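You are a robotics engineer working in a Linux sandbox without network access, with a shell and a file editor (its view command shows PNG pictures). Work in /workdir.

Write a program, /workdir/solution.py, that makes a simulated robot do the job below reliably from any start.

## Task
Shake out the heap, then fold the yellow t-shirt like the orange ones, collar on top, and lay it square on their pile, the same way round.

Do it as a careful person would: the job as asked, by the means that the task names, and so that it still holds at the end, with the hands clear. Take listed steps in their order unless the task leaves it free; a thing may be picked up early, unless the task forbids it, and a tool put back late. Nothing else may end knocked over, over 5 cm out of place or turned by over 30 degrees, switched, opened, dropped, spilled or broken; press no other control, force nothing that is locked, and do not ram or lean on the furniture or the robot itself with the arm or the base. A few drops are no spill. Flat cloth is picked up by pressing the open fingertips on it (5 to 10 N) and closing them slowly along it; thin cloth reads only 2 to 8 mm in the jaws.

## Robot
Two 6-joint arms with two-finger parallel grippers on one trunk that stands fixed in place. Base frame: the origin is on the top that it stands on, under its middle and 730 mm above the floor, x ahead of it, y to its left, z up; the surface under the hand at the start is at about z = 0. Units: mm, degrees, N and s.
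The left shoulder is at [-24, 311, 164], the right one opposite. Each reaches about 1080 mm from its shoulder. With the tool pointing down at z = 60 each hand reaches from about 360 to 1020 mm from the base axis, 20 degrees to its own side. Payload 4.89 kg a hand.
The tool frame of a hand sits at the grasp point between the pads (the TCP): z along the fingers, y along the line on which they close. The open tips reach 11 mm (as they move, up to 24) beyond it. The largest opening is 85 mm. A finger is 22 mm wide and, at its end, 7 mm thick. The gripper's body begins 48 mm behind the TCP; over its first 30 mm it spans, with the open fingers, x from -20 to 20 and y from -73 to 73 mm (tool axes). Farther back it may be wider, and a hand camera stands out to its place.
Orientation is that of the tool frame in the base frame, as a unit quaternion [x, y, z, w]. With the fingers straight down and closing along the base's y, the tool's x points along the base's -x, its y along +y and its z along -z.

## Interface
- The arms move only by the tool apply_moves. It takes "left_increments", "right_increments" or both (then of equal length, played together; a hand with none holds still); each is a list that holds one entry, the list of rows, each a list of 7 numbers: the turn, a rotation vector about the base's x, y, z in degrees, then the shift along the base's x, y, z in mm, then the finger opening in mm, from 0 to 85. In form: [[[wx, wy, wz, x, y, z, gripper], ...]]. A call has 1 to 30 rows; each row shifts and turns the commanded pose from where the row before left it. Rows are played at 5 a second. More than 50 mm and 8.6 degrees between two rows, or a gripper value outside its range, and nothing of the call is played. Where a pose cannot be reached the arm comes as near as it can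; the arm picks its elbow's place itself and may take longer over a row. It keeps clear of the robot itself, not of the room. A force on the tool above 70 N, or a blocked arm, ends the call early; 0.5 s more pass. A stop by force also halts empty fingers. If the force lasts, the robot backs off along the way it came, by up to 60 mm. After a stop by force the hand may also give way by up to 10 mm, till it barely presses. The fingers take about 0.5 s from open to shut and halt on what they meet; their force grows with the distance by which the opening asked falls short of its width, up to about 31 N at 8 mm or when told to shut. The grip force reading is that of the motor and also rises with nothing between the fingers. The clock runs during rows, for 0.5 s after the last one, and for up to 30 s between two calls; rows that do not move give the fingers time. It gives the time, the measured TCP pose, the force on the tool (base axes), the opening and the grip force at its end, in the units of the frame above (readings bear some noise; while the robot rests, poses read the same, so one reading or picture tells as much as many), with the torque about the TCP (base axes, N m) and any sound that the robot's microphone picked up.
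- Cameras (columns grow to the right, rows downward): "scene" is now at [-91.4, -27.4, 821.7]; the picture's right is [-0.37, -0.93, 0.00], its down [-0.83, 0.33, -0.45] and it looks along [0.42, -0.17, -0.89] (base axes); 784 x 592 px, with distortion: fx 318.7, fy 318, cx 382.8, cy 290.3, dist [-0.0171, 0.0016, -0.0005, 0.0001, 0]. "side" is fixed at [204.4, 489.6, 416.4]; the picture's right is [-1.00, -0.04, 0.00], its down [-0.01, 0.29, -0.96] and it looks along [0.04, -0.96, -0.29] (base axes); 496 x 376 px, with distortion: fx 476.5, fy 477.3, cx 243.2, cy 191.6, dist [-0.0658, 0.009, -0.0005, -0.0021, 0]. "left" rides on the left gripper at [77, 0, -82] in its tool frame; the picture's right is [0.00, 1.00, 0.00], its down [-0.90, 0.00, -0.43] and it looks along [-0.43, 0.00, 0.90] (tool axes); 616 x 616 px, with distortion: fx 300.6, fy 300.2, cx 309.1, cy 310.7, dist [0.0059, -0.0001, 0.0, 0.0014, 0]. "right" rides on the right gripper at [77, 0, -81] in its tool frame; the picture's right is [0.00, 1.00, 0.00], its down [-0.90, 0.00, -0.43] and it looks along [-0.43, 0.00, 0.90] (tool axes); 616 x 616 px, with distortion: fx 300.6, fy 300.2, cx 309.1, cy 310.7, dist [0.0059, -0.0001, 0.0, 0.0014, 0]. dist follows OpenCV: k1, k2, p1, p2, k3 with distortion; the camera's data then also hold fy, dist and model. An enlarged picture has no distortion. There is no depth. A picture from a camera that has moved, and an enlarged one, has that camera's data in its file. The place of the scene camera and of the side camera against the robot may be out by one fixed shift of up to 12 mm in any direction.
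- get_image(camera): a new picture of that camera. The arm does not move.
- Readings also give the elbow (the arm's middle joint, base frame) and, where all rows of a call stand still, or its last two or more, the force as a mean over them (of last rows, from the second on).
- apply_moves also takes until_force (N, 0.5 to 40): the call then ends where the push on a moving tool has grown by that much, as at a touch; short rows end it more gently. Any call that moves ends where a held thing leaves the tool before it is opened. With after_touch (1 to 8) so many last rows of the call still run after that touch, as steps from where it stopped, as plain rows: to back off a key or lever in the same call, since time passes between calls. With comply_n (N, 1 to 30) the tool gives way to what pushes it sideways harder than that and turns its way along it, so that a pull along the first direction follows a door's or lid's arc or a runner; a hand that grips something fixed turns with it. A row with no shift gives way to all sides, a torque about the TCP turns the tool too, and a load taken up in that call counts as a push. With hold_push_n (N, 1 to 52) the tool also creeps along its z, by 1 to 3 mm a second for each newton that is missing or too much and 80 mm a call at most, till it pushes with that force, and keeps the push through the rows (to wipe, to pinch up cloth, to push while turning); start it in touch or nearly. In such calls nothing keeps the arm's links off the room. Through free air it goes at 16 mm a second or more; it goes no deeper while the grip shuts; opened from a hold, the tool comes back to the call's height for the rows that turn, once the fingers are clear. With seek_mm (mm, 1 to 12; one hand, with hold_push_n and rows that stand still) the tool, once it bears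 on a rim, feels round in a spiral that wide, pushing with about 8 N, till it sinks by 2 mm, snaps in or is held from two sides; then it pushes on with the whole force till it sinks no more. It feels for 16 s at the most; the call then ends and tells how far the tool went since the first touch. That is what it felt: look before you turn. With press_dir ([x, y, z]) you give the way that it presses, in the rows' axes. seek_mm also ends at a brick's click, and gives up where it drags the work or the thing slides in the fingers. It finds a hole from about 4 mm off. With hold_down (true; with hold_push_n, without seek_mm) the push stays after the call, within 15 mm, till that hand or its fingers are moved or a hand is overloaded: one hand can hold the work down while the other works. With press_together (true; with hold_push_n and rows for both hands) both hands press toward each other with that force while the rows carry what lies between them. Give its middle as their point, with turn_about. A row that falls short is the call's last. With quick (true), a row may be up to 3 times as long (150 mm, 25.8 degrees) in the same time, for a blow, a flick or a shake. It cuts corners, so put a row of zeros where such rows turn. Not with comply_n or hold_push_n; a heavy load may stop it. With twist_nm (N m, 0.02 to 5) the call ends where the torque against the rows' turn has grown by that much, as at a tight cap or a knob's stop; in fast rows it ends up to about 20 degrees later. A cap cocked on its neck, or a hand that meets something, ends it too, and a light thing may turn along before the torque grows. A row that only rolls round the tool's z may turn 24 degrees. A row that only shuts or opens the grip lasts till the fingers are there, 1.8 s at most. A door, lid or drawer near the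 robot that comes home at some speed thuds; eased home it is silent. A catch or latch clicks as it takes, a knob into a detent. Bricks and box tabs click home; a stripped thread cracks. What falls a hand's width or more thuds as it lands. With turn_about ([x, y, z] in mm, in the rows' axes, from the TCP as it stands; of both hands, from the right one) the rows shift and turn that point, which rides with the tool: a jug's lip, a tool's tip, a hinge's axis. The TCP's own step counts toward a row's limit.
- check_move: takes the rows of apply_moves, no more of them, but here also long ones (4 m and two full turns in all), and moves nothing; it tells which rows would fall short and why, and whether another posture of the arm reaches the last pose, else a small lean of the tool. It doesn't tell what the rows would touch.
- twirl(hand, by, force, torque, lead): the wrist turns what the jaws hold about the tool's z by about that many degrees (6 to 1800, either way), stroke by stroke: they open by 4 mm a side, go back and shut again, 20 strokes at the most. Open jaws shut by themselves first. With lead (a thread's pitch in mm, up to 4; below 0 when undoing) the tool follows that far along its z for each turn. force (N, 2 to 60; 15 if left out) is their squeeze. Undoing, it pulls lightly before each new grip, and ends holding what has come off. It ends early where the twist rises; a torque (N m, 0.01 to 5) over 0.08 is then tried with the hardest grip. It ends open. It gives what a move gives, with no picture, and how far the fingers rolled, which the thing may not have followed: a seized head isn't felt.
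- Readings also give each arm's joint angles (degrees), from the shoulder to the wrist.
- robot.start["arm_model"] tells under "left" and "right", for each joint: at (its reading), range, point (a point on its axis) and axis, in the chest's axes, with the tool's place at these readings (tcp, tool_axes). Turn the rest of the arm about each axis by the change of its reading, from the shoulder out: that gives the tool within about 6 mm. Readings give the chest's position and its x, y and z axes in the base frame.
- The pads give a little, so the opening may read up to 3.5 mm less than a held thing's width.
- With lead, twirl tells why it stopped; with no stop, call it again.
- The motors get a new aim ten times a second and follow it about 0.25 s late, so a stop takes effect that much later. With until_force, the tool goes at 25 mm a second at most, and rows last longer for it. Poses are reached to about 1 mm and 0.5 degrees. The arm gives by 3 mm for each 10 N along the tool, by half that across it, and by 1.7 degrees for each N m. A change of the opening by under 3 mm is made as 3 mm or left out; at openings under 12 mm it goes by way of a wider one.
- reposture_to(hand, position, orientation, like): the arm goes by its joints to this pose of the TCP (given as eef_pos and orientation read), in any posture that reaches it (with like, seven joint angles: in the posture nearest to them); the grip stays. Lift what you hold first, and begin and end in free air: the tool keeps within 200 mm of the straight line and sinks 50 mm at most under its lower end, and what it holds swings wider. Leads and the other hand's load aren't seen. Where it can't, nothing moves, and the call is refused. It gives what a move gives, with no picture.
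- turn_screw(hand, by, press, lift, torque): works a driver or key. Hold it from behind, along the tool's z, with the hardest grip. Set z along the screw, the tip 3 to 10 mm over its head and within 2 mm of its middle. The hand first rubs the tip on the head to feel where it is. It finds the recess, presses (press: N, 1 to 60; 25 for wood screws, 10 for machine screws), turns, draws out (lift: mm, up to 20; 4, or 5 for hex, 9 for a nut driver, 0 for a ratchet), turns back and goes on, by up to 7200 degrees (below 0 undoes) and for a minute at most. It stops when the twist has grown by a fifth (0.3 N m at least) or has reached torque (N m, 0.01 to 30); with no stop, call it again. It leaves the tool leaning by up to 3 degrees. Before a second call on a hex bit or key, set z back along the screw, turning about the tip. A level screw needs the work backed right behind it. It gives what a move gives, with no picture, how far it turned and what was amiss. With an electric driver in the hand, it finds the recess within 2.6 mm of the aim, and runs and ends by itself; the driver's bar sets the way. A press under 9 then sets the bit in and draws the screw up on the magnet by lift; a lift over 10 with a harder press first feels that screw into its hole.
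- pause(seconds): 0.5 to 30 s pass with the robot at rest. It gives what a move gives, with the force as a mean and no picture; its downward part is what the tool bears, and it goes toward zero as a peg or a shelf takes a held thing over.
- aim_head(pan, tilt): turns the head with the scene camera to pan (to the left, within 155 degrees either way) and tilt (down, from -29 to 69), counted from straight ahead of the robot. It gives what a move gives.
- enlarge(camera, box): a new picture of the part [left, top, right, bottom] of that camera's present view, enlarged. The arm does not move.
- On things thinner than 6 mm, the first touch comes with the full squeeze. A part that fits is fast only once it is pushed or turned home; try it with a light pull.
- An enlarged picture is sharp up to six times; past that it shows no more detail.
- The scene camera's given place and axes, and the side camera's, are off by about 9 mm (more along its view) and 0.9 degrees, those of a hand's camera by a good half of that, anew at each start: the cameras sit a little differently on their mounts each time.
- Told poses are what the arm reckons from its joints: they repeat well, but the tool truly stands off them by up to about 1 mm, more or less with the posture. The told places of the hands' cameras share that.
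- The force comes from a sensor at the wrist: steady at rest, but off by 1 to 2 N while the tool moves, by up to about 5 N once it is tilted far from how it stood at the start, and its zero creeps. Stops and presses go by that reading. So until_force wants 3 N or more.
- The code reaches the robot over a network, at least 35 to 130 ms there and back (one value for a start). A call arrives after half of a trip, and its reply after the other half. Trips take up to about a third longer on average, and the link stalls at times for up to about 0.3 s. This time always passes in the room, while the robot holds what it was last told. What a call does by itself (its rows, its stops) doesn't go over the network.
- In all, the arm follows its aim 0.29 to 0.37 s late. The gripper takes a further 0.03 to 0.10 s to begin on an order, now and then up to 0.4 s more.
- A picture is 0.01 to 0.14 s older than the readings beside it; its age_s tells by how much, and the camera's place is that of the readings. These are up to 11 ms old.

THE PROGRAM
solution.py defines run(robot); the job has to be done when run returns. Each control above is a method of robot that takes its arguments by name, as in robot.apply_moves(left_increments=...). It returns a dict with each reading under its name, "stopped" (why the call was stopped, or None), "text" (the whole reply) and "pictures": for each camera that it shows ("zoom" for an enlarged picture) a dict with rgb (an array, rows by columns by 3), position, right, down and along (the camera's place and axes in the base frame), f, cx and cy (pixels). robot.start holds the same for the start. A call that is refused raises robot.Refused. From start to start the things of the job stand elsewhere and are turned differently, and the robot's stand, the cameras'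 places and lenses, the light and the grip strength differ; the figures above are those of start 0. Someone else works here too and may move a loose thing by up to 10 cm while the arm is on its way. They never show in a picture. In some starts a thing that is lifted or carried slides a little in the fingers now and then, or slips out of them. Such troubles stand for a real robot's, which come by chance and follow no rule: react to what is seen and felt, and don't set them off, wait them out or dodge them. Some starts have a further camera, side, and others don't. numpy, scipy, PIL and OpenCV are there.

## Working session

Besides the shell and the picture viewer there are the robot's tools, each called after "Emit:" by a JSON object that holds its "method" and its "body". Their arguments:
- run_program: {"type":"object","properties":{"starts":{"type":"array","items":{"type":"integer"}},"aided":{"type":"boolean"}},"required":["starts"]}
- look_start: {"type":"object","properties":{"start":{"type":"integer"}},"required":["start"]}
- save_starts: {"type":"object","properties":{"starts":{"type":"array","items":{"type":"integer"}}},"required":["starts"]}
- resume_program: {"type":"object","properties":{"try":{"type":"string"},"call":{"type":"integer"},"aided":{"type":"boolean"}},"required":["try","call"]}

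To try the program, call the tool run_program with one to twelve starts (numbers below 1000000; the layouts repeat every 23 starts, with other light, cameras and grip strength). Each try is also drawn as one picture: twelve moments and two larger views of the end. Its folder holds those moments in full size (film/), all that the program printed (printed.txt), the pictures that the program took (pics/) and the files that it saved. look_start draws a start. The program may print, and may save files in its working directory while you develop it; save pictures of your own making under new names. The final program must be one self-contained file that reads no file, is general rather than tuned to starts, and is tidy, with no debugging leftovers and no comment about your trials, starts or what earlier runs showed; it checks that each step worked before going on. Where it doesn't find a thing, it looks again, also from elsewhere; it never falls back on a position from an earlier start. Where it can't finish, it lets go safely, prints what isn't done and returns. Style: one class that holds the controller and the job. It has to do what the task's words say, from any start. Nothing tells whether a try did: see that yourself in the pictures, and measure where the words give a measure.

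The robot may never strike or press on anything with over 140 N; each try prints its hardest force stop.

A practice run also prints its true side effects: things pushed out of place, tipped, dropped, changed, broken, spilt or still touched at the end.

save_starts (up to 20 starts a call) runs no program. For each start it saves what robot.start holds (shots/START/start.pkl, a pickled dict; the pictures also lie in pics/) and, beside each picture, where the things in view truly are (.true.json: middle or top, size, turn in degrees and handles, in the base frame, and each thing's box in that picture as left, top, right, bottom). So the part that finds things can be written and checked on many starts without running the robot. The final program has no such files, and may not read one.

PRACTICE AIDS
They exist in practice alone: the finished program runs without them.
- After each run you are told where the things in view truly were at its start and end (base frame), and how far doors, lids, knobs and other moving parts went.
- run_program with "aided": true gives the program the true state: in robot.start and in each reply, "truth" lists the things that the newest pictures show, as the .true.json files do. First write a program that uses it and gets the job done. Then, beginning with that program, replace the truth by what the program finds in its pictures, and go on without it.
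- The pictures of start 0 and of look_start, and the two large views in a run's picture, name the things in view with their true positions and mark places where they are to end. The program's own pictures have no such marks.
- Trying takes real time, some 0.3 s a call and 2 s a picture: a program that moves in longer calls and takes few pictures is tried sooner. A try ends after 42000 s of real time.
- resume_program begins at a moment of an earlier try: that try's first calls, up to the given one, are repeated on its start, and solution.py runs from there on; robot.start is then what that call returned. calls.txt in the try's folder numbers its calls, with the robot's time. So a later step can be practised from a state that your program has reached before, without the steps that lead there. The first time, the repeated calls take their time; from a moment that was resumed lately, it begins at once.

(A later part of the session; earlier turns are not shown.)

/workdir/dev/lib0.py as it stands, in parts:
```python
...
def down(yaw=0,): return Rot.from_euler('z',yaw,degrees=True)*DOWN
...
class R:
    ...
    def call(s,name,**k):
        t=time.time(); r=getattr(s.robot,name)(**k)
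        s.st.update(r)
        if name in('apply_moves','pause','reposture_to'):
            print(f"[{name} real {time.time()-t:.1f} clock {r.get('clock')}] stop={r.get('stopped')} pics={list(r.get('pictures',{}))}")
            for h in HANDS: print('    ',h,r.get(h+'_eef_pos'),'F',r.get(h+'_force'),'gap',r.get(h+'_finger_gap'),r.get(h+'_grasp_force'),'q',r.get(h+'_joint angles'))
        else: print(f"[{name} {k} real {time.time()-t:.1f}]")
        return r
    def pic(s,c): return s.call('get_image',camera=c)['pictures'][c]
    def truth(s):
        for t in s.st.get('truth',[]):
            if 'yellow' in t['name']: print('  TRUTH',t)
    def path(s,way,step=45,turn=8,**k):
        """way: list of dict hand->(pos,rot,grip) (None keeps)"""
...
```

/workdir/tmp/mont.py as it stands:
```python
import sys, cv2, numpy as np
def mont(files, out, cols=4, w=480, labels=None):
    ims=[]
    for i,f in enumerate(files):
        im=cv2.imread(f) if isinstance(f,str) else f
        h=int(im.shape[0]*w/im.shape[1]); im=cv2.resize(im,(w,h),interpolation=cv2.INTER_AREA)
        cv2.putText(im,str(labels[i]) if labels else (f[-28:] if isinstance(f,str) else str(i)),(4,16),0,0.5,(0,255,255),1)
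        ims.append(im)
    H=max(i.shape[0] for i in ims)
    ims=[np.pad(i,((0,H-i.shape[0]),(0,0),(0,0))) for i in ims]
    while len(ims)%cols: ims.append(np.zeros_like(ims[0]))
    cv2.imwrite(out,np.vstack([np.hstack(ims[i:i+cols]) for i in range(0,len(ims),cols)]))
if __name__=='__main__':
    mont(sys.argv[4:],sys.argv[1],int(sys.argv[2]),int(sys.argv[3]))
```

```bash
cd /workdir; ls -laR runs/004_start0; cat runs/004_start0/calls.txt; head -c 5000 runs/004_start0/printed.txt
```

```text
runs/004_start0:
total 812
drwxr-xr-x 4 agent agent   4096 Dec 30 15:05 .
drwxr-xr-x 4 agent agent   4096 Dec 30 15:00 ..
-rw-r--r-- 1 agent agent    249 Jan  1  1970 calls.txt
drwxr-xr-x 2 agent agent   4096 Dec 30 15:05 film
-rw-r--r-- 1 agent agent 797132 Jan  1  1970 film.png
drwxr-xr-x 2 agent agent   4096 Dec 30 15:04 pics
-rw-r--r-- 1 agent agent   5757 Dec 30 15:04 printed.txt
-rw-r--r-- 1 agent agent   3250 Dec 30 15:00 solution.py

runs/004_start0/film:
total 2576
drwxr-xr-x 2 agent agent   4096 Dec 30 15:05 .
drwxr-xr-x 4 agent agent   4096 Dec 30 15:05 ..
-rw-r--r-- 1 agent agent 227435 Jan  1  1970 00_0s.png
-rw-r--r-- 1 agent agent 227435 Jan  1  1970 01_0s.png
-rw-r--r-- 1 agent agent 215501 Jan  1  1970 02_4s.png
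-rw-r--r-- 1 agent agent 215501 Jan  1  1970 03_4s.png
-rw-r--r-- 1 agent agent 202982 Jan  1  1970 04_10s.png
-rw-r--r-- 1 agent agent 202982 Jan  1  1970 05_10s.png
-rw-r--r-- 1 agent agent 217296 Jan  1  1970 06_14s.png
-rw-r--r-- 1 agent agent 217296 Jan  1  1970 07_14s.png
-rw-r--r-- 1 agent agent 217375 Jan  1  1970 08_16s.png
-rw-r--r-- 1 agent agent 217375 Jan  1  1970 09_16s.png
-rw-r--r-- 1 agent agent 217510 Jan  1  1970 10_16s.png
-rw-r--r-- 1 agent agent 217510 Jan  1  1970 11_16s.png

runs/004_start0/pics:
total 5096
drwxr-xr-x 2 agent agent   4096 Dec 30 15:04 .
drwxr-xr-x 4 agent agent   4096 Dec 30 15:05 ..
-rw-r--r-- 1 agent agent    266 Jan  1  1970 000_left.json
-rw-r--r-- 1 agent agent 523371 Jan  1  1970 000_left.png
-rw-r--r-- 1 agent agent    264 Jan  1  1970 000_right.json
-rw-r--r-- 1 agent agent 516050 Jan  1  1970 000_right.png
-rw-r--r-- 1 agent agent    275 Jan  1  1970 000_scene.json
-rw-r--r-- 1 agent agent 636779 Jan  1  1970 000_scene.png
-rw-r--r-- 1 agent agent    274 Jan  1  1970 000_side.json
-rw-r--r-- 1 agent agent 284677 Jan  1  1970 000_side.png
-rw-r--r-- 1 agent agent    269 Jan  1  1970 003_left.json
-rw-r--r-- 1 agent agent 525558 Jan  1  1970 003_left.png
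-rw-r--r-- 1 agent agent    270 Jan  1  1970 004_scene.json
-rw-r--r-- 1 agent agent 622213 Jan  1  1970 004_scene.png
-rw-r--r-- 1 agent agent    267 Jan  1  1970 007_right.json
-rw-r--r-- 1 agent agent 519203 Jan  1  1970 007_right.png
-rw-r--r-- 1 agent agent    270 Jan  1  1970 011_scene.json
-rw-r--r-- 1 agent agent 624966 Jan  1  1970 011_scene.png
-rw-r--r-- 1 agent agent    274 Jan  1  1970 012_side.json
-rw-r--r-- 1 agent agent 276726 Jan  1  1970 012_side.png
-rw-r--r-- 1 agent agent    271 Jan  1  1970 014_scene.json
-rw-r--r-- 1 agent agent 624513 Jan  1  1970 014_scene.png
1 1.4 s aim_head
2 3.5 s apply_moves
3 3.5 s get_image
4 3.6 s get_image
5 5.6 s apply_moves
6 7.1 s apply_moves
7 7.2 s get_image
8 10.3 s apply_moves
9 13.8 s apply_moves
10 13.9 s get_image
11 14.0 s get_image
12 15.6 s pause
13 15.6 s get_image
[{'name': 'yellow t-shirt', 'centre': [283.0, -137.0, 35.0], 'corners': [[183.0, -109.0, 6.0], [218.0, -234.0, 10.0], [368.0, -175.0, 10.0], [351.0, -28.0, 4.0]], 'top_z': 128.0, 'own_corners': [[288.0, -56.0, 2.0], [306.0, -132.0, 1.0], [185.0, -153.0, 1.0], [356.0, -76.0, 3.0]], 'lies_open': 0.17, 'neck': [230.0, -228.0, 2.0]}, {'name': 'folded orange t-shirt', 'centre': [248.0, 127.0, 37.0], 'size': [215.0, 244.0, 21.0], 'yaw': -88.0, 'tilt': 0, 'foot_top_z': [27.0, 47.0]}, {'name': 'folded orange t-shirt', 'centre': [246.0, 119.0, 16.0], 'size': [215.0, 244.0, 21.0], 'yaw': -90.0, 'tilt': 0, 'foot_top_z': [4.0, 28.0]}, {'name': 'laundry board', 'centre': [247.0, 120.0, 3.0], 'size': [250.0, 300.0, 6.0], 'yaw': -89.0, 'tilt': 0, 'foot_top_z': [0.0, 6.0]}]
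[aim_head {'pan': 0, 'tilt': 60} real 2.7]
clock: 1.4
left_eef_pos: [388.5, -2.1, 356.3]
left_orientation: [0.0, 1.0, 0.0, 0.0]
left_force: [0.0, 0.0, -0.3]
left_moment: [0.0, -0.01, -0.01]
left_finger_gap: 85.1
left_grasp_force: 0.0
left_joint angles: [37.6, 3.5, 0.0, 85.1, 88.5, 90.0, 37.6]
left_elbow: [76.2, 399.1, 588.1]
right_eef_pos: [381.0, -411.5, 331.1]
right_orientation: [0.0, 1.0, 0.001, -0.001]
right_force: [0.2, -0.2, -0.5]
right_moment: [0.03, 0.03, -0.01]
right_finger_gap: 85.1
right_grasp_force: 0.0
right_joint angles: [-23.2, -27.9, 0.0, 113.0, 85.0, 90.0, -23.2]
right_elbow: [-119.9, -334.9, 540.1]
chest position: [-0.1, 0.1, 164.0]
chest axes: [[1.0, 0.0, 0.0], [0.0, 1.0, 0.0], [0.0, 0.0, 1.0]]
head pan, tilt: [-0.1, 60.0]
[apply_moves real 4.5 clock 3.5] stop=None pics=[]
     left [329.7, 130.1, 200.2] F [0.1, 0.8, -0.3] gap 85.1 0.1 q [27.3, -12.9, 0.0, 123.3, 110.4, 89.9, 27.3]
     right [282.3, -136.8, 230.1] F [0.1, -0.1, -0.1] gap 85.1 0.0 q [30.2, -20.1, 0.0, 123.5, 103.2, 90.2, 30.1]
clock: 3.5
left_eef_pos: [329.7, 130.1, 200.2]
left_orientation: [0.0, 1.0, -0.001, 0.0]
left_force: [0.1, 0.8, -0.3]
left_moment: [-0.1, 0.01, 0.0]
left_finger_gap: 85.1
left_grasp_force: 0.1
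left_joint angles: [27.3, -12.9, 0.0, 123.3, 110.4, 89.9, 27.3]
left_elbow: [-28.0, 457.2, 578.0]
right_eef_pos: [282.3, -136.8, 230.1]
right_orientation: [-0.001, 1.0, -0.003, 0.0]
right_force: [0.1, -0.1, -0.1]
right_moment: [0.02, 0.02, 0.03]
right_finger_gap: 85.1
right_grasp_force: 0.0
right_joint angles: [30.2, -20.1, 0.0, 123.5, 103.2, 90.2, 30.1]
right_elbow: [-70.0, -488.0, 563.0]
left joints allow a turn about the tool's z of: [200.0, -140.0]
right joints allow a turn about the tool's z of: [140.0, -200.0]
chest position: [-0.1, 0.1, 164.0]
chest axes: [[1.0, 0.0001, 0.0], [-0.0001, 1.0, 0.0], [0.0, 0.0, 1.0]]
head pan, tilt: [-0.1, 60.0]
[get_image {'camera': 'left'} real 1.4]
[get_image {'camera': 'scene'} real 1.4]
[apply_moves real 6.1 clock 5.6] stop=None pics=[]
     left [399.7, 330.1, 329.8] F [0.1, 0.6, 0.3] gap 85.1 0.0 q [-7.7, -23.2, 0.0, 110.7, 87.5, 89.8, -7.7]
     right [282.8, -137.0, 230.3] F [0.2, -0.2, 0.0] gap 85.1 0.1 q [29.9, -20.3, 0.0, 123.6, 103.3, 90.0, 29.9]
[apply_moves real 14.5 clock 7.1] stop=None pics=[]
     left [399.7, 330.0, 329.8] F [-0.1, 0.8, 0.2] gap 85.1 0.1 q [-7.6, -23.1, 0.0, 110.7, 87.6, 90.0, -7.5]
     right [282.7, -137.5, 70.3] F [0.2, -0.1, -0.1] gap 85.1 0.3 q [29.9, -6.2, 0.0, 140.6, 134.3, 90.0, 29.8]
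[get_image {'camera': 'right'} real 3.0]
[apply_moves real 85.6 clock 10.3] stop=None pics=[]
     left [399.7, 329.9, 329.7] F [-0.1, 0.6, 0.3] gap 85.1 0.0 q [-7.6, -23.1, 0.0, 110.6, 87.5, 90.0, -7.5]
     right [282.6, -137.6, 70.3] F [-0.1, -0.4, 0.9] gap 14.5 28.7 q [29.9, -6.2, 0.0, 140.6, 134.3, 90.1, 30.0]
[apply_moves real 91.2 clock 13.8] stop=None pics=[]
     left [399.8, 329.9, 329.8] F [0.0, 0.5, 0.2] gap 85.1 0.0 q [-7.6, -23.1, 0.0, 110.6, 87.6, 90.0, -7.5]
     right [380.7, -149.8, 649.2] F [0.1, -0.1, -1.0] gap 14.5 28.0 q [21.6, 7.2, 0.0, 31.6, 38.6, 90.1, 21.6]
[get_image {'camera': 'scene'} real 3.1]
[get_image {'camera': 'side'} real 3.4]
  TRUTH {'name': 'yellow t-shirt', 'centre': [381.0, -144.0, 552.0], 'corners': [[276.0, -158.0, 544.0], [415.0, -222.0, 448.0], [504.0, -152.0, 449.0], [352.0, -61.0, 477.0]], 'top_z': 673.0, 'own_corners': [[355.0, -99.0, 473.0], [400.0, -149.0, 530.0], [316.0, -200.0, 462.0], [388.0, -87.0, 392.0]], 'lies_open': 0.12, 'neck': [428.0, -201.0, 445.0]}
[pause real 42.3 clock 15.6] stop=None pics=[]
     left [399.7, 329.9, 329.7] F [-0.2, 0.7, 0.1] gap 85.1 0.1 q [-7.6, -23.1, 0.0, 110.6, 87.5, 90.0, -7.5]
     right [380.8, -149.7, 649.3] F [-0.2, -0.1, -0.8] gap 14.5 28.1 q [21.6, 7.2, 0.0, 31.5, 38.6, 90.1, 21.6]
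clock: 15.6
left_eef_pos: [399.7, 329.9, 329.7]
left_orientation: [0.0, 1.0, 0.0, 0.0]
left_force: [-0.2, 0.7, 0.1]
left_mean force: [-0.1, 0.61, 0.27]
left_moment: [-0.11, -0.04, -0.01]
left_finger_gap: 85.1
left_grasp_force: 0.1
left_joint angles: [-7.6, -23.1, 0.0, 110.6, 87.5, 90.0, -7.5]
left_elbow: [-104.0, 391.1, 554.9]
right_eef_pos: [380.8, -149.7, 649.3]
right_orientation: [0.001, 1.0, -0.001, 0.0]
right_force: [-0.2
```

View /workdir/runs/004_start0/film.png

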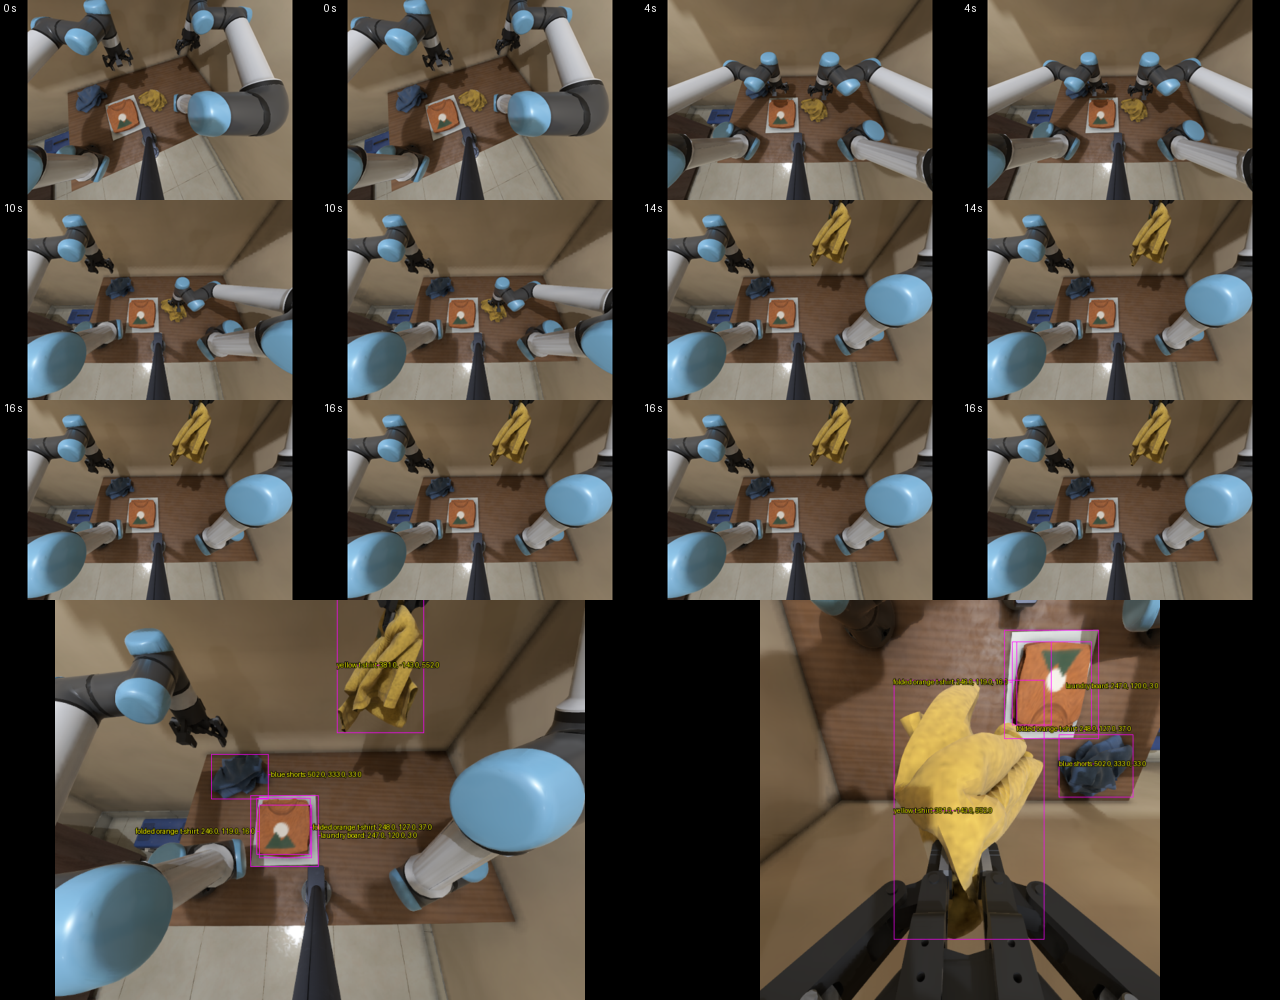

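```bash
cd /workdir; which gcc cc g++ clang tcc rustc go as ld make; python3 -m pip list 2>/dev/null; lscpu | head -30; P=runs/004_start0/pics; python3 - <<'E'
import sys; sys.path.insert(0,'tmp')
import cv2
from mont import mont
P='runs/004_start0/pics/'
a=cv2.imread(P+'014_scene.png')[0:230,440:670]
mont([P+'003_left.png',P+'007_right.png',cv2.resize(a,None,fx=3,fy=3,interpolation=cv2.INTER_CUBIC),P+'004_scene.png',P+'012_side.png'],'tmp/m1.png',3,640)
E
```

```text
which: no gcc in (/usr/local/sbin:/usr/local/bin:/usr/sbin:/usr/bin:/sbin:/bin)
which: no cc in (/usr/local/sbin:/usr/local/bin:/usr/sbin:/usr/bin:/sbin:/bin)
which: no g++ in (/usr/local/sbin:/usr/local/bin:/usr/sbin:/usr/bin:/sbin:/bin)
which: no clang in (/usr/local/sbin:/usr/local/bin:/usr/sbin:/usr/bin:/sbin:/bin)
which: no tcc in (/usr/local/sbin:/usr/local/bin:/usr/sbin:/usr/bin:/sbin:/bin)
which: no rustc in (/usr/local/sbin:/usr/local/bin:/usr/sbin:/usr/bin:/sbin:/bin)
which: no go in (/usr/local/sbin:/usr/local/bin:/usr/sbin:/usr/bin:/sbin:/bin)
which: no as in (/usr/local/sbin:/usr/local/bin:/usr/sbin:/usr/bin:/sbin:/bin)
which: no ld in (/usr/local/sbin:/usr/local/bin:/usr/sbin:/usr/bin:/sbin:/bin)
which: no make in (/usr/local/sbin:/usr/local/bin:/usr/sbin:/usr/bin:/sbin:/bin)
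bash: lscpu: command not found
```

View /workdir/tmp/m1.png

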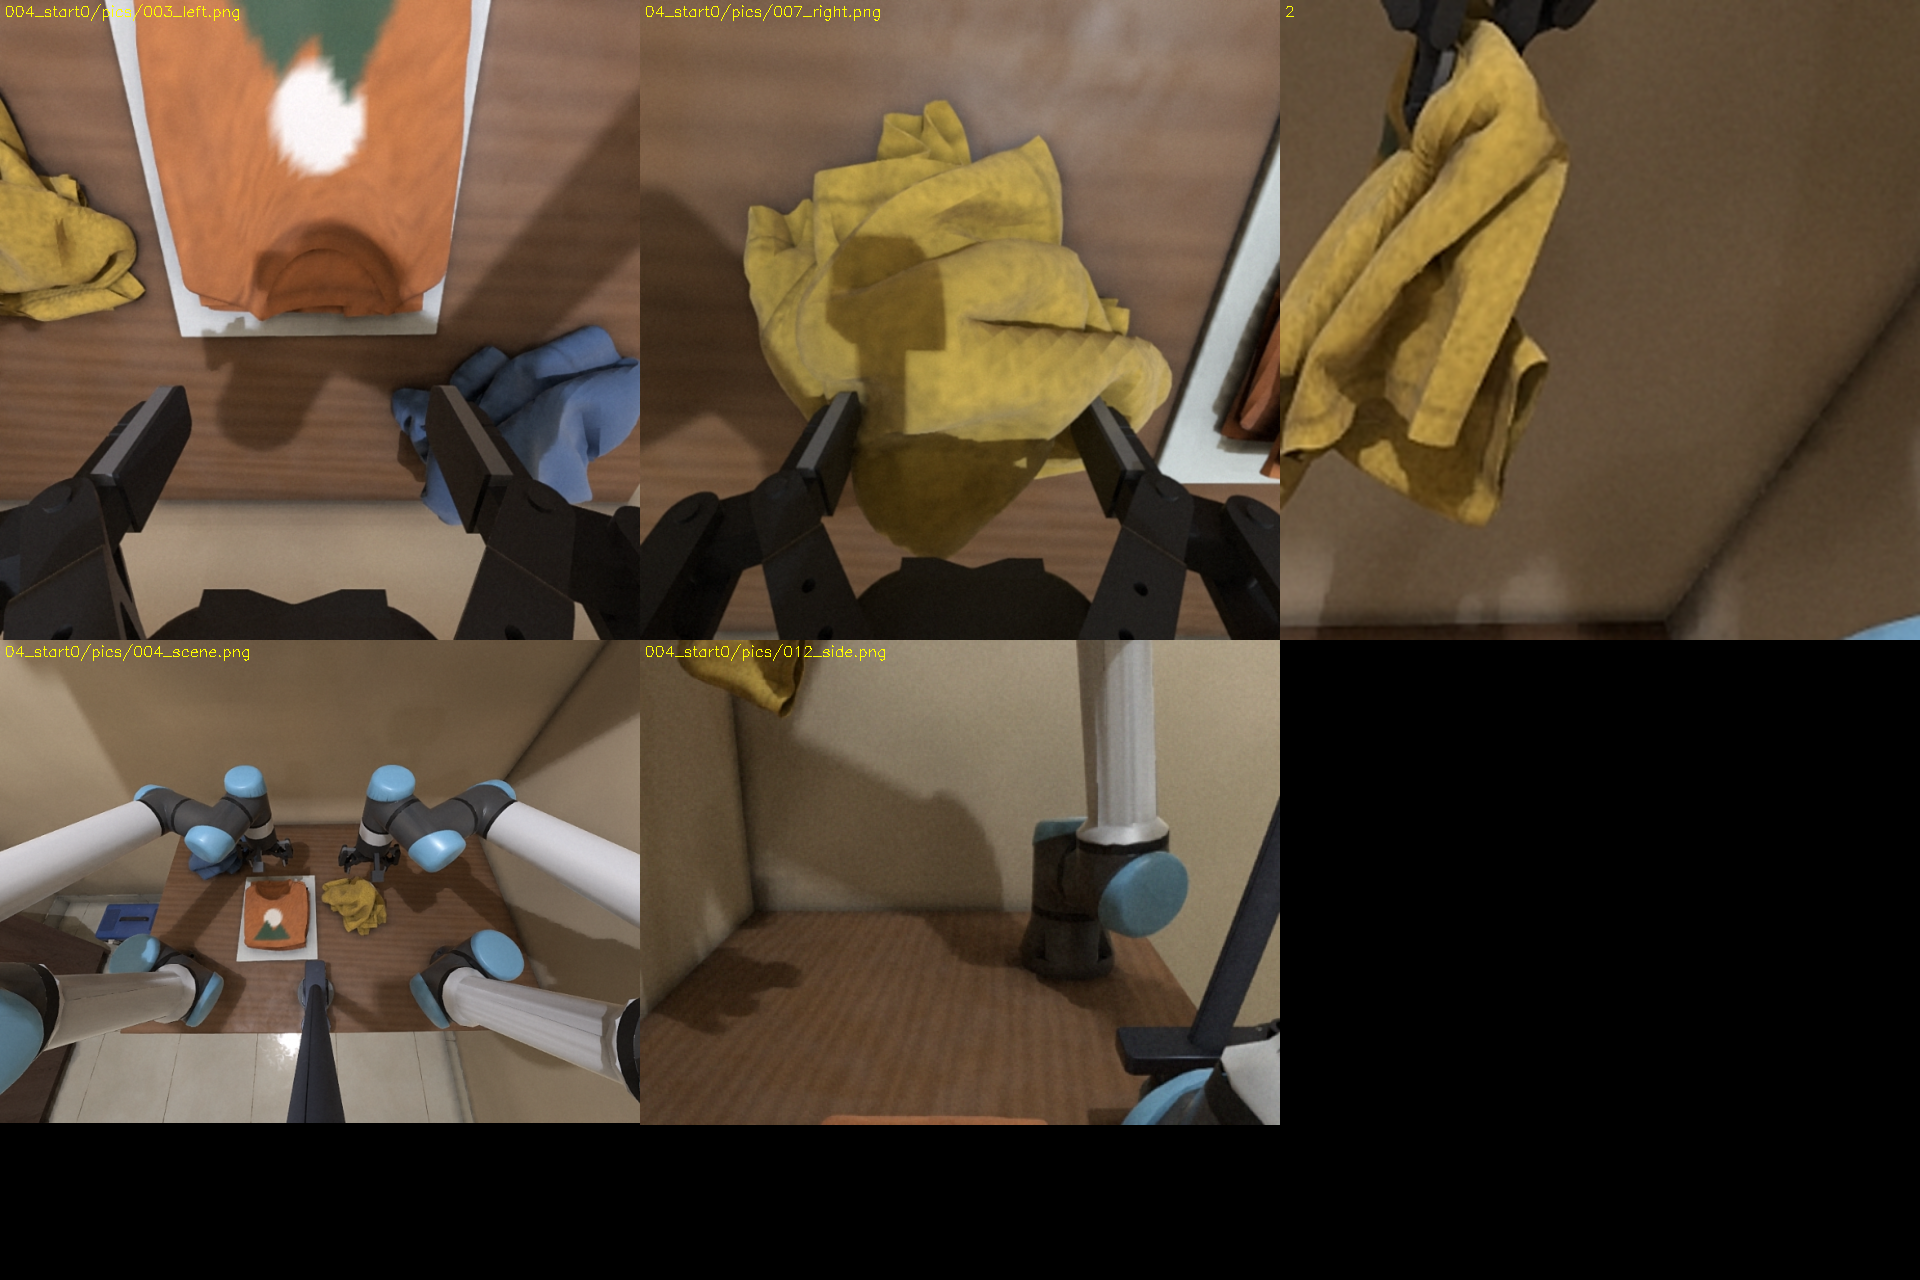

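```bash
cd /workdir; python3 - <<'E'
import pickle
d={}
for i in range(26):
    s=pickle.load(open(f'shots/{i}/start.pkl','rb')); d[i]=(s['left_eef_pos'][0],s['right_eef_pos'][0],round(s['pictures']['scene']['f']))
open('dev/ids.py','w').write(f'IDS={d}\ndef start_id(st):\n    k=(st["left_eef_pos"][0],st["right_eef_pos"][0],round(st["pictures"]["scene"]["f"]))\n    return min(IDS,key=lambda i:sum(abs(a-b) for a,b in zip(IDS[i],k)))\n')
E
cat > dev/e2.py <<'E'
def ext(g): return 11+(math.sqrt(57.15**2-(g/2-5)**2)-43.1)*13/14
def run(robot):
    s=R(robot); sid=start_id(robot.start); print('START',sid,'wall',time.time())
    # opening, press depth, close rows, yaw, quick lift, shake
    V={0:(60,1,3,0,0,0),5:(40,1,3,0,1,0),6:(40,-1,1,0,1,1),9:(60,1,3,0,1,2),10:(30,2,3,0,1,0),12:(40,1,3,90,1,1),14:(50,-3,2,0,1,2),15:(85,1,4,0,1,0),
       2:(40,1,3,0,1,1),3:(60,1,3,0,1,2),7:(40,1,2,90,1,0),8:(30,1,1,0,1,1)}
    g,depth,nc,yaw,quick,shake=V[sid]
    Y=[t for t in robot.start['truth'] if 'yellow' in t['name']][0]
    c=np.array(Y['centre'],float); p=np.array(Y['own_corners'][2],float); u=(c-p)[:2]; u/=np.linalg.norm(u); p[:2]+=12*u
    s.call('aim_head',pan=-20,tilt=62)
    s.path([{'left':([330,120,430],down(0)),'right':([420,-400,430],down(0))}])
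    s.pic('left'); s.pic('right'); s.pic('scene')
    s.path([{'left':([400,330,430],down(0)),'right':([p[0],p[1],200],down(yaw),g)}])
    s.pic('right')
    print('wall',time.time())
    s.path([{'right':([p[0],p[1],45],None)},{'right':([p[0],p[1],ext(g)-depth],None),'n':2}])
    way=[{'right':([p[0],p[1],ext(g*(1-(i+1)/nc))-depth+0.3*(i+1)],None,g*(1-(i+1)/nc))} for i in range(nc)]+[{'right':([p[0],p[1],24-depth+0.3*(nc+2)],None,0)}]
    s.path(way)
    way=[{'right':([300,-200,300],None),'step':100 if quick else 45},{'right':([400,-400,670],down(0)),'step':100 if quick else 45,'turn':24 if quick else 8}]
    if shake==1: way+=[{'right':([400,-400,670-d],None),'step':150} for d in (0,120,120,0,0,120,120,0,0)]
    if shake==2: way+=[{'right':([400,-400+d,650],None),'step':150} for d in (0,120,120,0,0,120,120,0,0)]
    s.path(way,quick=bool(quick))
    s.call('aim_head',pan=-35,tilt=45)
    s.pic('scene'); s.truth(); s.pic('right'); s.pic('side')
    s.path([{'right':([400,-400,600],None)},{'right':([480,60,80],None)}])
    s.pic('scene'); s.truth(); s.pic('left')
    print('wall',time.time())
E
cat dev/lib0.py dev/ids.py dev/e2.py > solution.py; python3 -c "import solution"
```

```text
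(no output)
```

Emit:
{"method": "run_program", "body": {"starts": [0,5,6,9,10,12,14,15,2,3,7,8], "aided": true}}

```text
start 0: the program ran to its end; ended at 21 s after 17 calls; force stops 0; side effects: child tee is still touched; picture: runs/005_start0/film.png
truly, at the start (base frame, mm): yellow t-shirt middle [283.0, -137.0, 35.0], its own corners (two of the hem, then the upper outer ends) [[288.0, -56.0, 2.0], [306.0, -132.0, 1.0], [185.0, -153.0, 1.0], [356.0, -76.0, 3.0]], the middle of its top edge [230.0, -228.0, 2.0], 17% lying open; folded orange t-shirt middle [248.0, 127.0, 37.0], turned -88.0 degrees; folded orange t-shirt middle [246.0, 119.0, 16.0], turned -90.0 degrees; laundry board middle [247.0, 120.0, 3.0], turned -89.0 degrees
truly, at the end (base frame, mm): yellow t-shirt middle [517.0, -34.0, 35.0], its own corners (two of the hem, then the upper outer ends) [[442.0, -15.0, 19.0], [508.0, -7.0, 14.0], [468.0, 61.0, 58.0], [477.0, -103.0, 3.0]], the middle of its top edge [464.0, -115.0, 19.0], 20% lying open; folded orange t-shirt middle [248.0, 127.0, 37.0], turned -88.0 degrees; folded orange t-shirt middle [246.0, 119.0, 16.0], turned -90.0 degrees; laundry board middle [247.0, 120.0, 3.0], turned -89.0 degrees; blue shorts middle [502.0, 333.0, 33.0], its own corners (two of the hem, then the upper outer ends) [[554.0, 324.0, 1.0], [549.0, 441.0, 1.0], [441.0, 456.0, 3.0], [414.0, 306.0, 3.0]], the middle of its top edge [485.0, 411.0, 1.0], 18% lying open
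amera': 'left'} real 1.7]
[get_image {'camera': 'right'} real 1.2]
[get_image {'camera': 'scene'} real 1.8]
[apply_moves real 7.8 clock 6.4] stop=None pics=[]
     left [399.9, 329.0, 429.6] F [0.1, 0.8, 0.5] gap 85.1 0.0 q [-7.4, -20.8, 0.0, 94.4, 73.6, 90.0, -7.4]
     right [196.9, -151.9, 200.0] F [0.4, -0.1, 0.5] gap 59.7 0.0 q [36.8, -29.9, 0.0, 133.2, 103.5, 90.3, 36.9]
[get_image {'camera': 'right'} real 1.6]
wall 1798643825.0163872
[apply_moves real 23.5 clock 8.4] stop=None pics=[]
     left [399.8, 329.1, 429.6] F [0.3, 0.6, 0.0] gap 85.1 0.1 q [-7.4, -20.8, 0.0, 94.4, 73.6, 90.0, -7.4]
     right [197.1, -149.8, 21.2] F [-0.9, 1.1, 12.8] gap 61.1 4.1 q [36.7, -7.0, 0.0, 152.7, 146.2, 89.9, 36.8]
[apply_moves real 146.8 clock 10.9] stop=None pics=[]
     left [399.8, 329.1, 429.5] F [0.2, 0.5, -0.2] gap 85.1 0.1 q [-7.4, -20.8, 0.0, 94.4, 73.6, 90.0, -7.4]
     right [197.6, -150.5, 27.2] F [2.5, 1.5, 10.8] gap 8.2 19.1 q [36.4, -8.7, 0.0, 152.5, 144.6, 89.8, 36.3]
[apply_moves real 213.8 clock 15.1] stop=None pics=[]
     left [399.8, 329.0, 429.6] F [-0.3, 0.0, 0.7] gap 85.1 0.3 q [-7.4, -20.8, 0.0, 94.4, 73.6, 90.0, -7.4]
     right [398.9, -401.9, 663.9] F [0.5, 0.2, -1.0] gap 7.9 18.7 q [-19.5, -2.1, 0.0, 38.1, 35.8, 90.9, -19.4]
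[aim_head {'pan': -35, 'tilt': 45} real 66.4]
[get_image {'camera': 'scene'} real 5.6]
  TRUTH {'name': 'yellow t-shirt', 'centre': [437.0, -396.0, 522.0], 'corners': [[395.0, -297.0, 482.0], [416.0, -459.0, 540.0], [505.0, -447.0, 532.0], [444.0, -280.0, 381.0]], 'top_z': 679.0, 'own_corners': [[372.0, -384.0, 497.0], [419.0, -394.0, 545.0], [387.0, -401.0, 642.0], [453.0, -310.0, 289.0]], 'lies_open': 0.1, 'neck': [396.0, -383.0, 421.0]}
[get_image {'camera': 'right'} real 6.2]
[get_image {'camera': 'side'} real 5.6]
[apply_moves real 242.7 clock 21.1] stop=None pics=[]
     left [399.8, 329.1, 429.6] F [-0.2, 0.1, 0.7] gap 85.1 0.0 q [-7.4, -20.8, 0.0, 94.4, 73.6, 90.0, -7.4]
     right [479.7, 60.2, 79.4] F [0.7, -0.6, 0.3] gap 7.9 18.3 q [36.9, 28.1, 0.0, 95.3, 122.6, 90.5, 36.9]
[get_image {'camera': 'scene'} real 5.3]
  TRUTH {'name': 'yellow t-shirt', 'centre': [517.0, -34.0, 35.0], 'corners': [[497.0, -225.0, 19.0], [532.0, -213.0, 9.0], [544.0, 54.0, 45.0], [462.0, 68.0, 59.0]], 'top_z': 101.0, 'own_corners': [[442.0, -15.0, 19.0], [508.0, -7.0, 14.0], [468.0, 61.0, 58.0], [477.0, -103.0, 3.0]], 'lies_open': 0.2, 'neck': [464.0, -115.0, 19.0]}
[get_image {'camera': 'left'} real 5.7]
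wall 1798644546.54448

start 5: the program ran to its end; ended at 20 s after 17 calls; force stops 1, the hardest at 114 N; side effects: child tee is still touched; picture: runs/005_start5/film.png
truly, at the start (base frame, mm): yellow t-shirt middle [283.0, -137.0, 35.0], its own corners (two of the hem, then the upper outer ends) [[288.0, -56.0, 2.0], [306.0, -132.0, 1.0], [185.0, -153.0, 1.0], [356.0, -76.0, 3.0]], the middle of its top edge [230.0, -228.0, 2.0], 17% lying open; folded orange t-shirt middle [241.0, 142.0, 37.0], turned -82.0 degrees; folded orange t-shirt middle [243.0, 139.0, 16.0], turned -85.0 degrees; laundry board middle [241.0, 135.0, 3.0], turned -84.0 degrees; blue shorts middle [502.0, 333.0, 33.0], its own corners (two of the hem, then the upper outer ends) [[554.0, 324.0, 1.0], [549.0, 441.0, 1.0], [441.0, 456.0, 3.0], [414.0, 306.0, 3.0]], the middle of its top edge [485.0, 411.0, 1.0], 18% lying open
truly, at the end (base frame, mm): yellow t-shirt middle [515.0, -33.0, 31.0], its own corners (two of the hem, then the upper outer ends) [[434.0, -26.0, 7.0], [510.0, -11.0, 22.0], [462.0, 59.0, 31.0], [461.0, -90.0, 1.0]], the middle of its top edge [461.0, -130.0, 17.0], 20% lying open; folded orange t-shirt middle [241.0, 142.0, 37.0], turned -82.0 degrees; folded orange t-shirt middle [243.0, 139.0, 16.0], turned -85.0 degrees; laundry board middle [241.0, 135.0, 3.0], turned -84.0 degrees; blue shorts middle [502.0, 333.0, 33.0], its own corners (two of the hem, then the upper outer ends) [[554.0, 324.0, 1.0], [549.0, 441.0, 1.0], [441.0, 456.0, 3.0], [414.0, 306.0, 3.0]], the middle of its top edge [485.0, 411.0, 1.0], 18% lying open
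_eef_pos: [400.8, 328.9, 430.6]
left_orientation: [0.0, 1.0, 0.003, -0.002]
left_force: [0.0, -2.1, -0.2]
left_moment: [0.19, -0.01, -0.01]
left_finger_gap: 85.2
left_grasp_force: 0.0
left_joint angles: [-7.2, -20.4, 0.0, 94.1, 73.4, 90.3, -7.2]
left_elbow: [-85.8, 394.0, 561.9]
right_eef_pos: [197.7, -149.7, 29.1]
right_orientation: [0.0, 1.0, 0.006, 0.006]
right_force: [0.3, -0.2, 4.0]
right_moment: [-0.05, -0.03, -0.01]
right_finger_gap: 8.0
right_grasp_force: 15.1
right_joint angles: [36.6, -9.0, 0.0, 152.3, 144.2, 89.8, 36.6]
right_elbow: [2.0, -454.0, 583.9]
right joints allow a turn about the tool's z of: [130.0, -210.0]
chest position: [-0.2, -0.1, 164.0]
chest axes: [[1.0, -0.0001, 0.0004], [0.0001, 1.0, 0.0008], [-0.0004, -0.0008, 1.0]]
head pan, tilt: [-20.1, 62.0]
stops so far: 1, the hardest at 114 N
stopped in row 3 (right hand): the force on the tool passed its limit at 114 N (the readings are from after the stop); the commanded pose is now the measured one
[apply_moves real 132.8 clock 13.1] stop=None pics=[]
     left [401.1, 329.2, 430.4] F [0.7, -1.2, -0.4] gap 85.2 0.0 q [-7.2, -20.4, 0.0, 94.1, 73.5, 90.3, -7.1]
     right [400.9, -399.5, 668.9] F [0.0, 0.0, -1.3] gap 8.0 14.7 q [-19.9, -1.4, 0.0, 36.3, 34.9, 89.7, -20.0]
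[aim_head {'pan': -35, 'tilt': 45} real 52.2]
[get_image {'camera': 'scene'} real 10.7]
  TRUTH {'name': 'yellow t-shirt', 'centre': [440.0, -396.0, 520.0], 'corners': [[391.0, -303.0, 479.0], [424.0, -463.0, 510.0], [514.0, -438.0, 538.0], [436.0, -282.0, 385.0]], 'top_z': 680.0, 'own_corners': [[373.0, -380.0, 495.0], [434.0, -400.0, 544.0], [383.0, -402.0, 620.0], [447.0, -309.0, 286.0]], 'lies_open': 0.1, 'neck': [404.0, -395.0, 411.0]}
[get_image {'camera': 'right'} real 7.0]
[get_image {'camera': 'side'} real 7.7]
[apply_moves real 224.7 clock 19.4] stop=None pics=[]
     left [400.9, 329.4, 430.4] F [0.6, -1.0, -0.2] gap 85.2 0.0 q [-7.2, -20.5, 0.0, 94.1, 73.5, 90.3, -7.1]
     right [480.5, 60.9, 80.5] F [-0.4, -0.4, 0.0] gap 7.7 14.2 q [36.7, 27.8, 0.0, 95.9, 123.7, 89.9, 36.6]
[get_image {'camera': 'scene'} real 8.9]
  TRUTH {'name': 'yellow t-shirt', 'centre': [515.0, -33.0, 32.0], 'corners': [[459.0, -172.0, 21.0], [515.0, -225.0, 7.0], [547.0, 59.0, 20.0], [455.0, 68.0, 50.0]], 'top_z': 94.0, 'own_corners': [[434.0, -26.0, 7.0], [510.0, -11.0, 22.0], [462.0, 59.0, 31.0], [461.0, -90.0, 1.0]], 'lies_open': 0.2, 'neck': [461.0, -130.0, 17.0]}
[get_image {'camera': 'left'} real 10.4]
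wall 1798644402.178828

start 6: the program ran to its end; ended at 19 s after 17 calls; force stops 0; side effects: child tee is still touched; picture: runs/005_start6/film.png
truly, at the start (base frame, mm): yellow t-shirt middle [283.0, -137.0, 35.0], its own corners (two of the hem, then the upper outer ends) [[288.0, -56.0, 2.0], [306.0, -132.0, 1.0], [185.0, -153.0, 1.0], [356.0, -76.0, 3.0]], the middle of its top edge [230.0, -228.0, 2.0], 17% lying open
truly, at the end (base frame, mm): yellow t-shirt middle [510.0, -44.0, 33.0], its own corners (two of the hem, then the upper outer ends) [[456.0, -31.0, 31.0], [504.0, -33.0, 24.0], [476.0, 60.0, 52.0], [499.0, -112.0, 1.0]], the middle of its top edge [463.0, -126.0, 14.0], 19% lying open; blue shorts middle [502.0, 333.0, 33.0], its own corners (two of the hem, then the upper outer ends) [[554.0, 324.0, 1.0], [549.0, 441.0, 1.0], [441.0, 456.0, 3.0], [414.0, 306.0, 3.0]], the middle of its top edge [485.0, 411.0, 1.0], 18% lying open; folded orange t-shirt middle [193.0, 220.0, 37.0], turned -90.0 degrees; folded orange t-shirt middle [190.0, 212.0, 16.0], turned -92.0 degrees; laundry board middle [192.0, 214.0, 3.0], turned -91.0 degrees
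'left'} real 1.5]
[get_image {'camera': 'right'} real 1.2]
[get_image {'camera': 'scene'} real 1.4]
[apply_moves real 7.5 clock 5.5] stop=None pics=[]
     left [399.4, 330.6, 429.6] F [0.1, -0.5, 0.4] gap 85.0 0.0 q [-7.8, -20.9, 0.0, 94.4, 73.5, 89.9, -7.8]
     right [196.3, -150.5, 199.9] F [0.4, -0.6, -0.6] gap 40.2 0.1 q [36.7, -29.8, 0.0, 133.2, 103.5, 89.9, 36.9]
[get_image {'camera': 'right'} real 1.5]
wall 1798643847.2133954
[apply_moves real 34.2 clock 7.5] stop=None pics=[]
     left [399.6, 330.2, 429.6] F [-0.2, -0.6, 0.0] gap 85.0 0.0 q [-7.6, -20.8, 0.0, 94.4, 73.6, 90.0, -7.6]
     right [197.1, -151.2, 26.1] F [0.4, -1.7, 8.5] gap 40.6 1.2 q [36.4, -8.4, 0.0, 152.3, 144.2, 89.8, 36.6]
[apply_moves real 67.9 clock 8.6] stop=None pics=[]
     left [399.5, 330.1, 429.6] F [-0.2, -0.2, -0.3] gap 85.0 0.0 q [-7.6, -20.8, 0.0, 94.4, 73.6, 90.0, -7.6]
     right [198.3, -150.0, 27.8] F [0.3, -0.8, 15.4] gap 8.2 21.6 q [36.7, -8.5, 0.0, 152.0, 143.9, 90.1, 36.8]
[apply_moves real 223.0 clock 13.4] stop=None pics=[]
     left [399.6, 330.0, 429.6] F [-0.3, -0.3, 0.5] gap 85.0 0.1 q [-7.5, -20.8, 0.0, 94.4, 73.6, 90.0, -7.6]
     right [399.4, -401.9, 664.9] F [0.9, -0.8, -0.9] gap 7.4 21.2 q [-19.9, -1.6, 0.0, 37.1, 34.9, 90.4, -19.9]
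[aim_head {'pan': -35, 'tilt': 45} real 58.0]
[get_image {'camera': 'scene'} real 5.9]
  TRUTH {'name': 'yellow t-shirt', 'centre': [437.0, -397.0, 512.0], 'corners': [[342.0, -358.0, 491.0], [455.0, -482.0, 564.0], [503.0, -449.0, 509.0], [462.0, -279.0, 375.0]], 'top_z': 673.0, 'own_corners': [[393.0, -376.0, 478.0], [426.0, -400.0, 536.0], [396.0, -403.0, 637.0], [465.0, -307.0, 275.0]], 'lies_open': 0.1, 'neck': [409.0, -377.0, 409.0]}
[get_image {'camera': 'right'} real 4.9]
[get_image {'camera': 'side'} real 4.1]
[apply_moves real 212.1 clock 19.2] stop=None pics=[]
     left [399.5, 330.0, 429.7] F [-0.2, -0.1, 0.7] gap 85.0 0.0 q [-7.5, -20.8, 0.0, 94.4, 73.6, 90.0, -7.6]
     right [479.3, 61.1, 80.6] F [0.3, 0.0, 0.3] gap 7.4 21.0 q [36.8, 28.0, 0.0, 95.3, 122.6, 90.0, 36.8]
[get_image {'camera': 'scene'} real 5.3]
  TRUTH {'name': 'yellow t-shirt', 'centre': [510.0, -44.0, 33.0], 'corners': [[416.0, 5.0, 16.0], [496.0, -232.0, 17.0], [524.0, -231.0, 9.0], [505.0, 84.0, 33.0]], 'top_z': 99.0, 'own_corners': [[456.0, -31.0, 31.0], [504.0, -33.0, 24.0], [476.0, 60.0, 52.0], [499.0, -112.0, 1.0]], 'lies_open': 0.19, 'neck': [463.0, -126.0, 14.0]}
[get_image {'camera': 'left'} real 8.0]
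wall 1798644470.4739363

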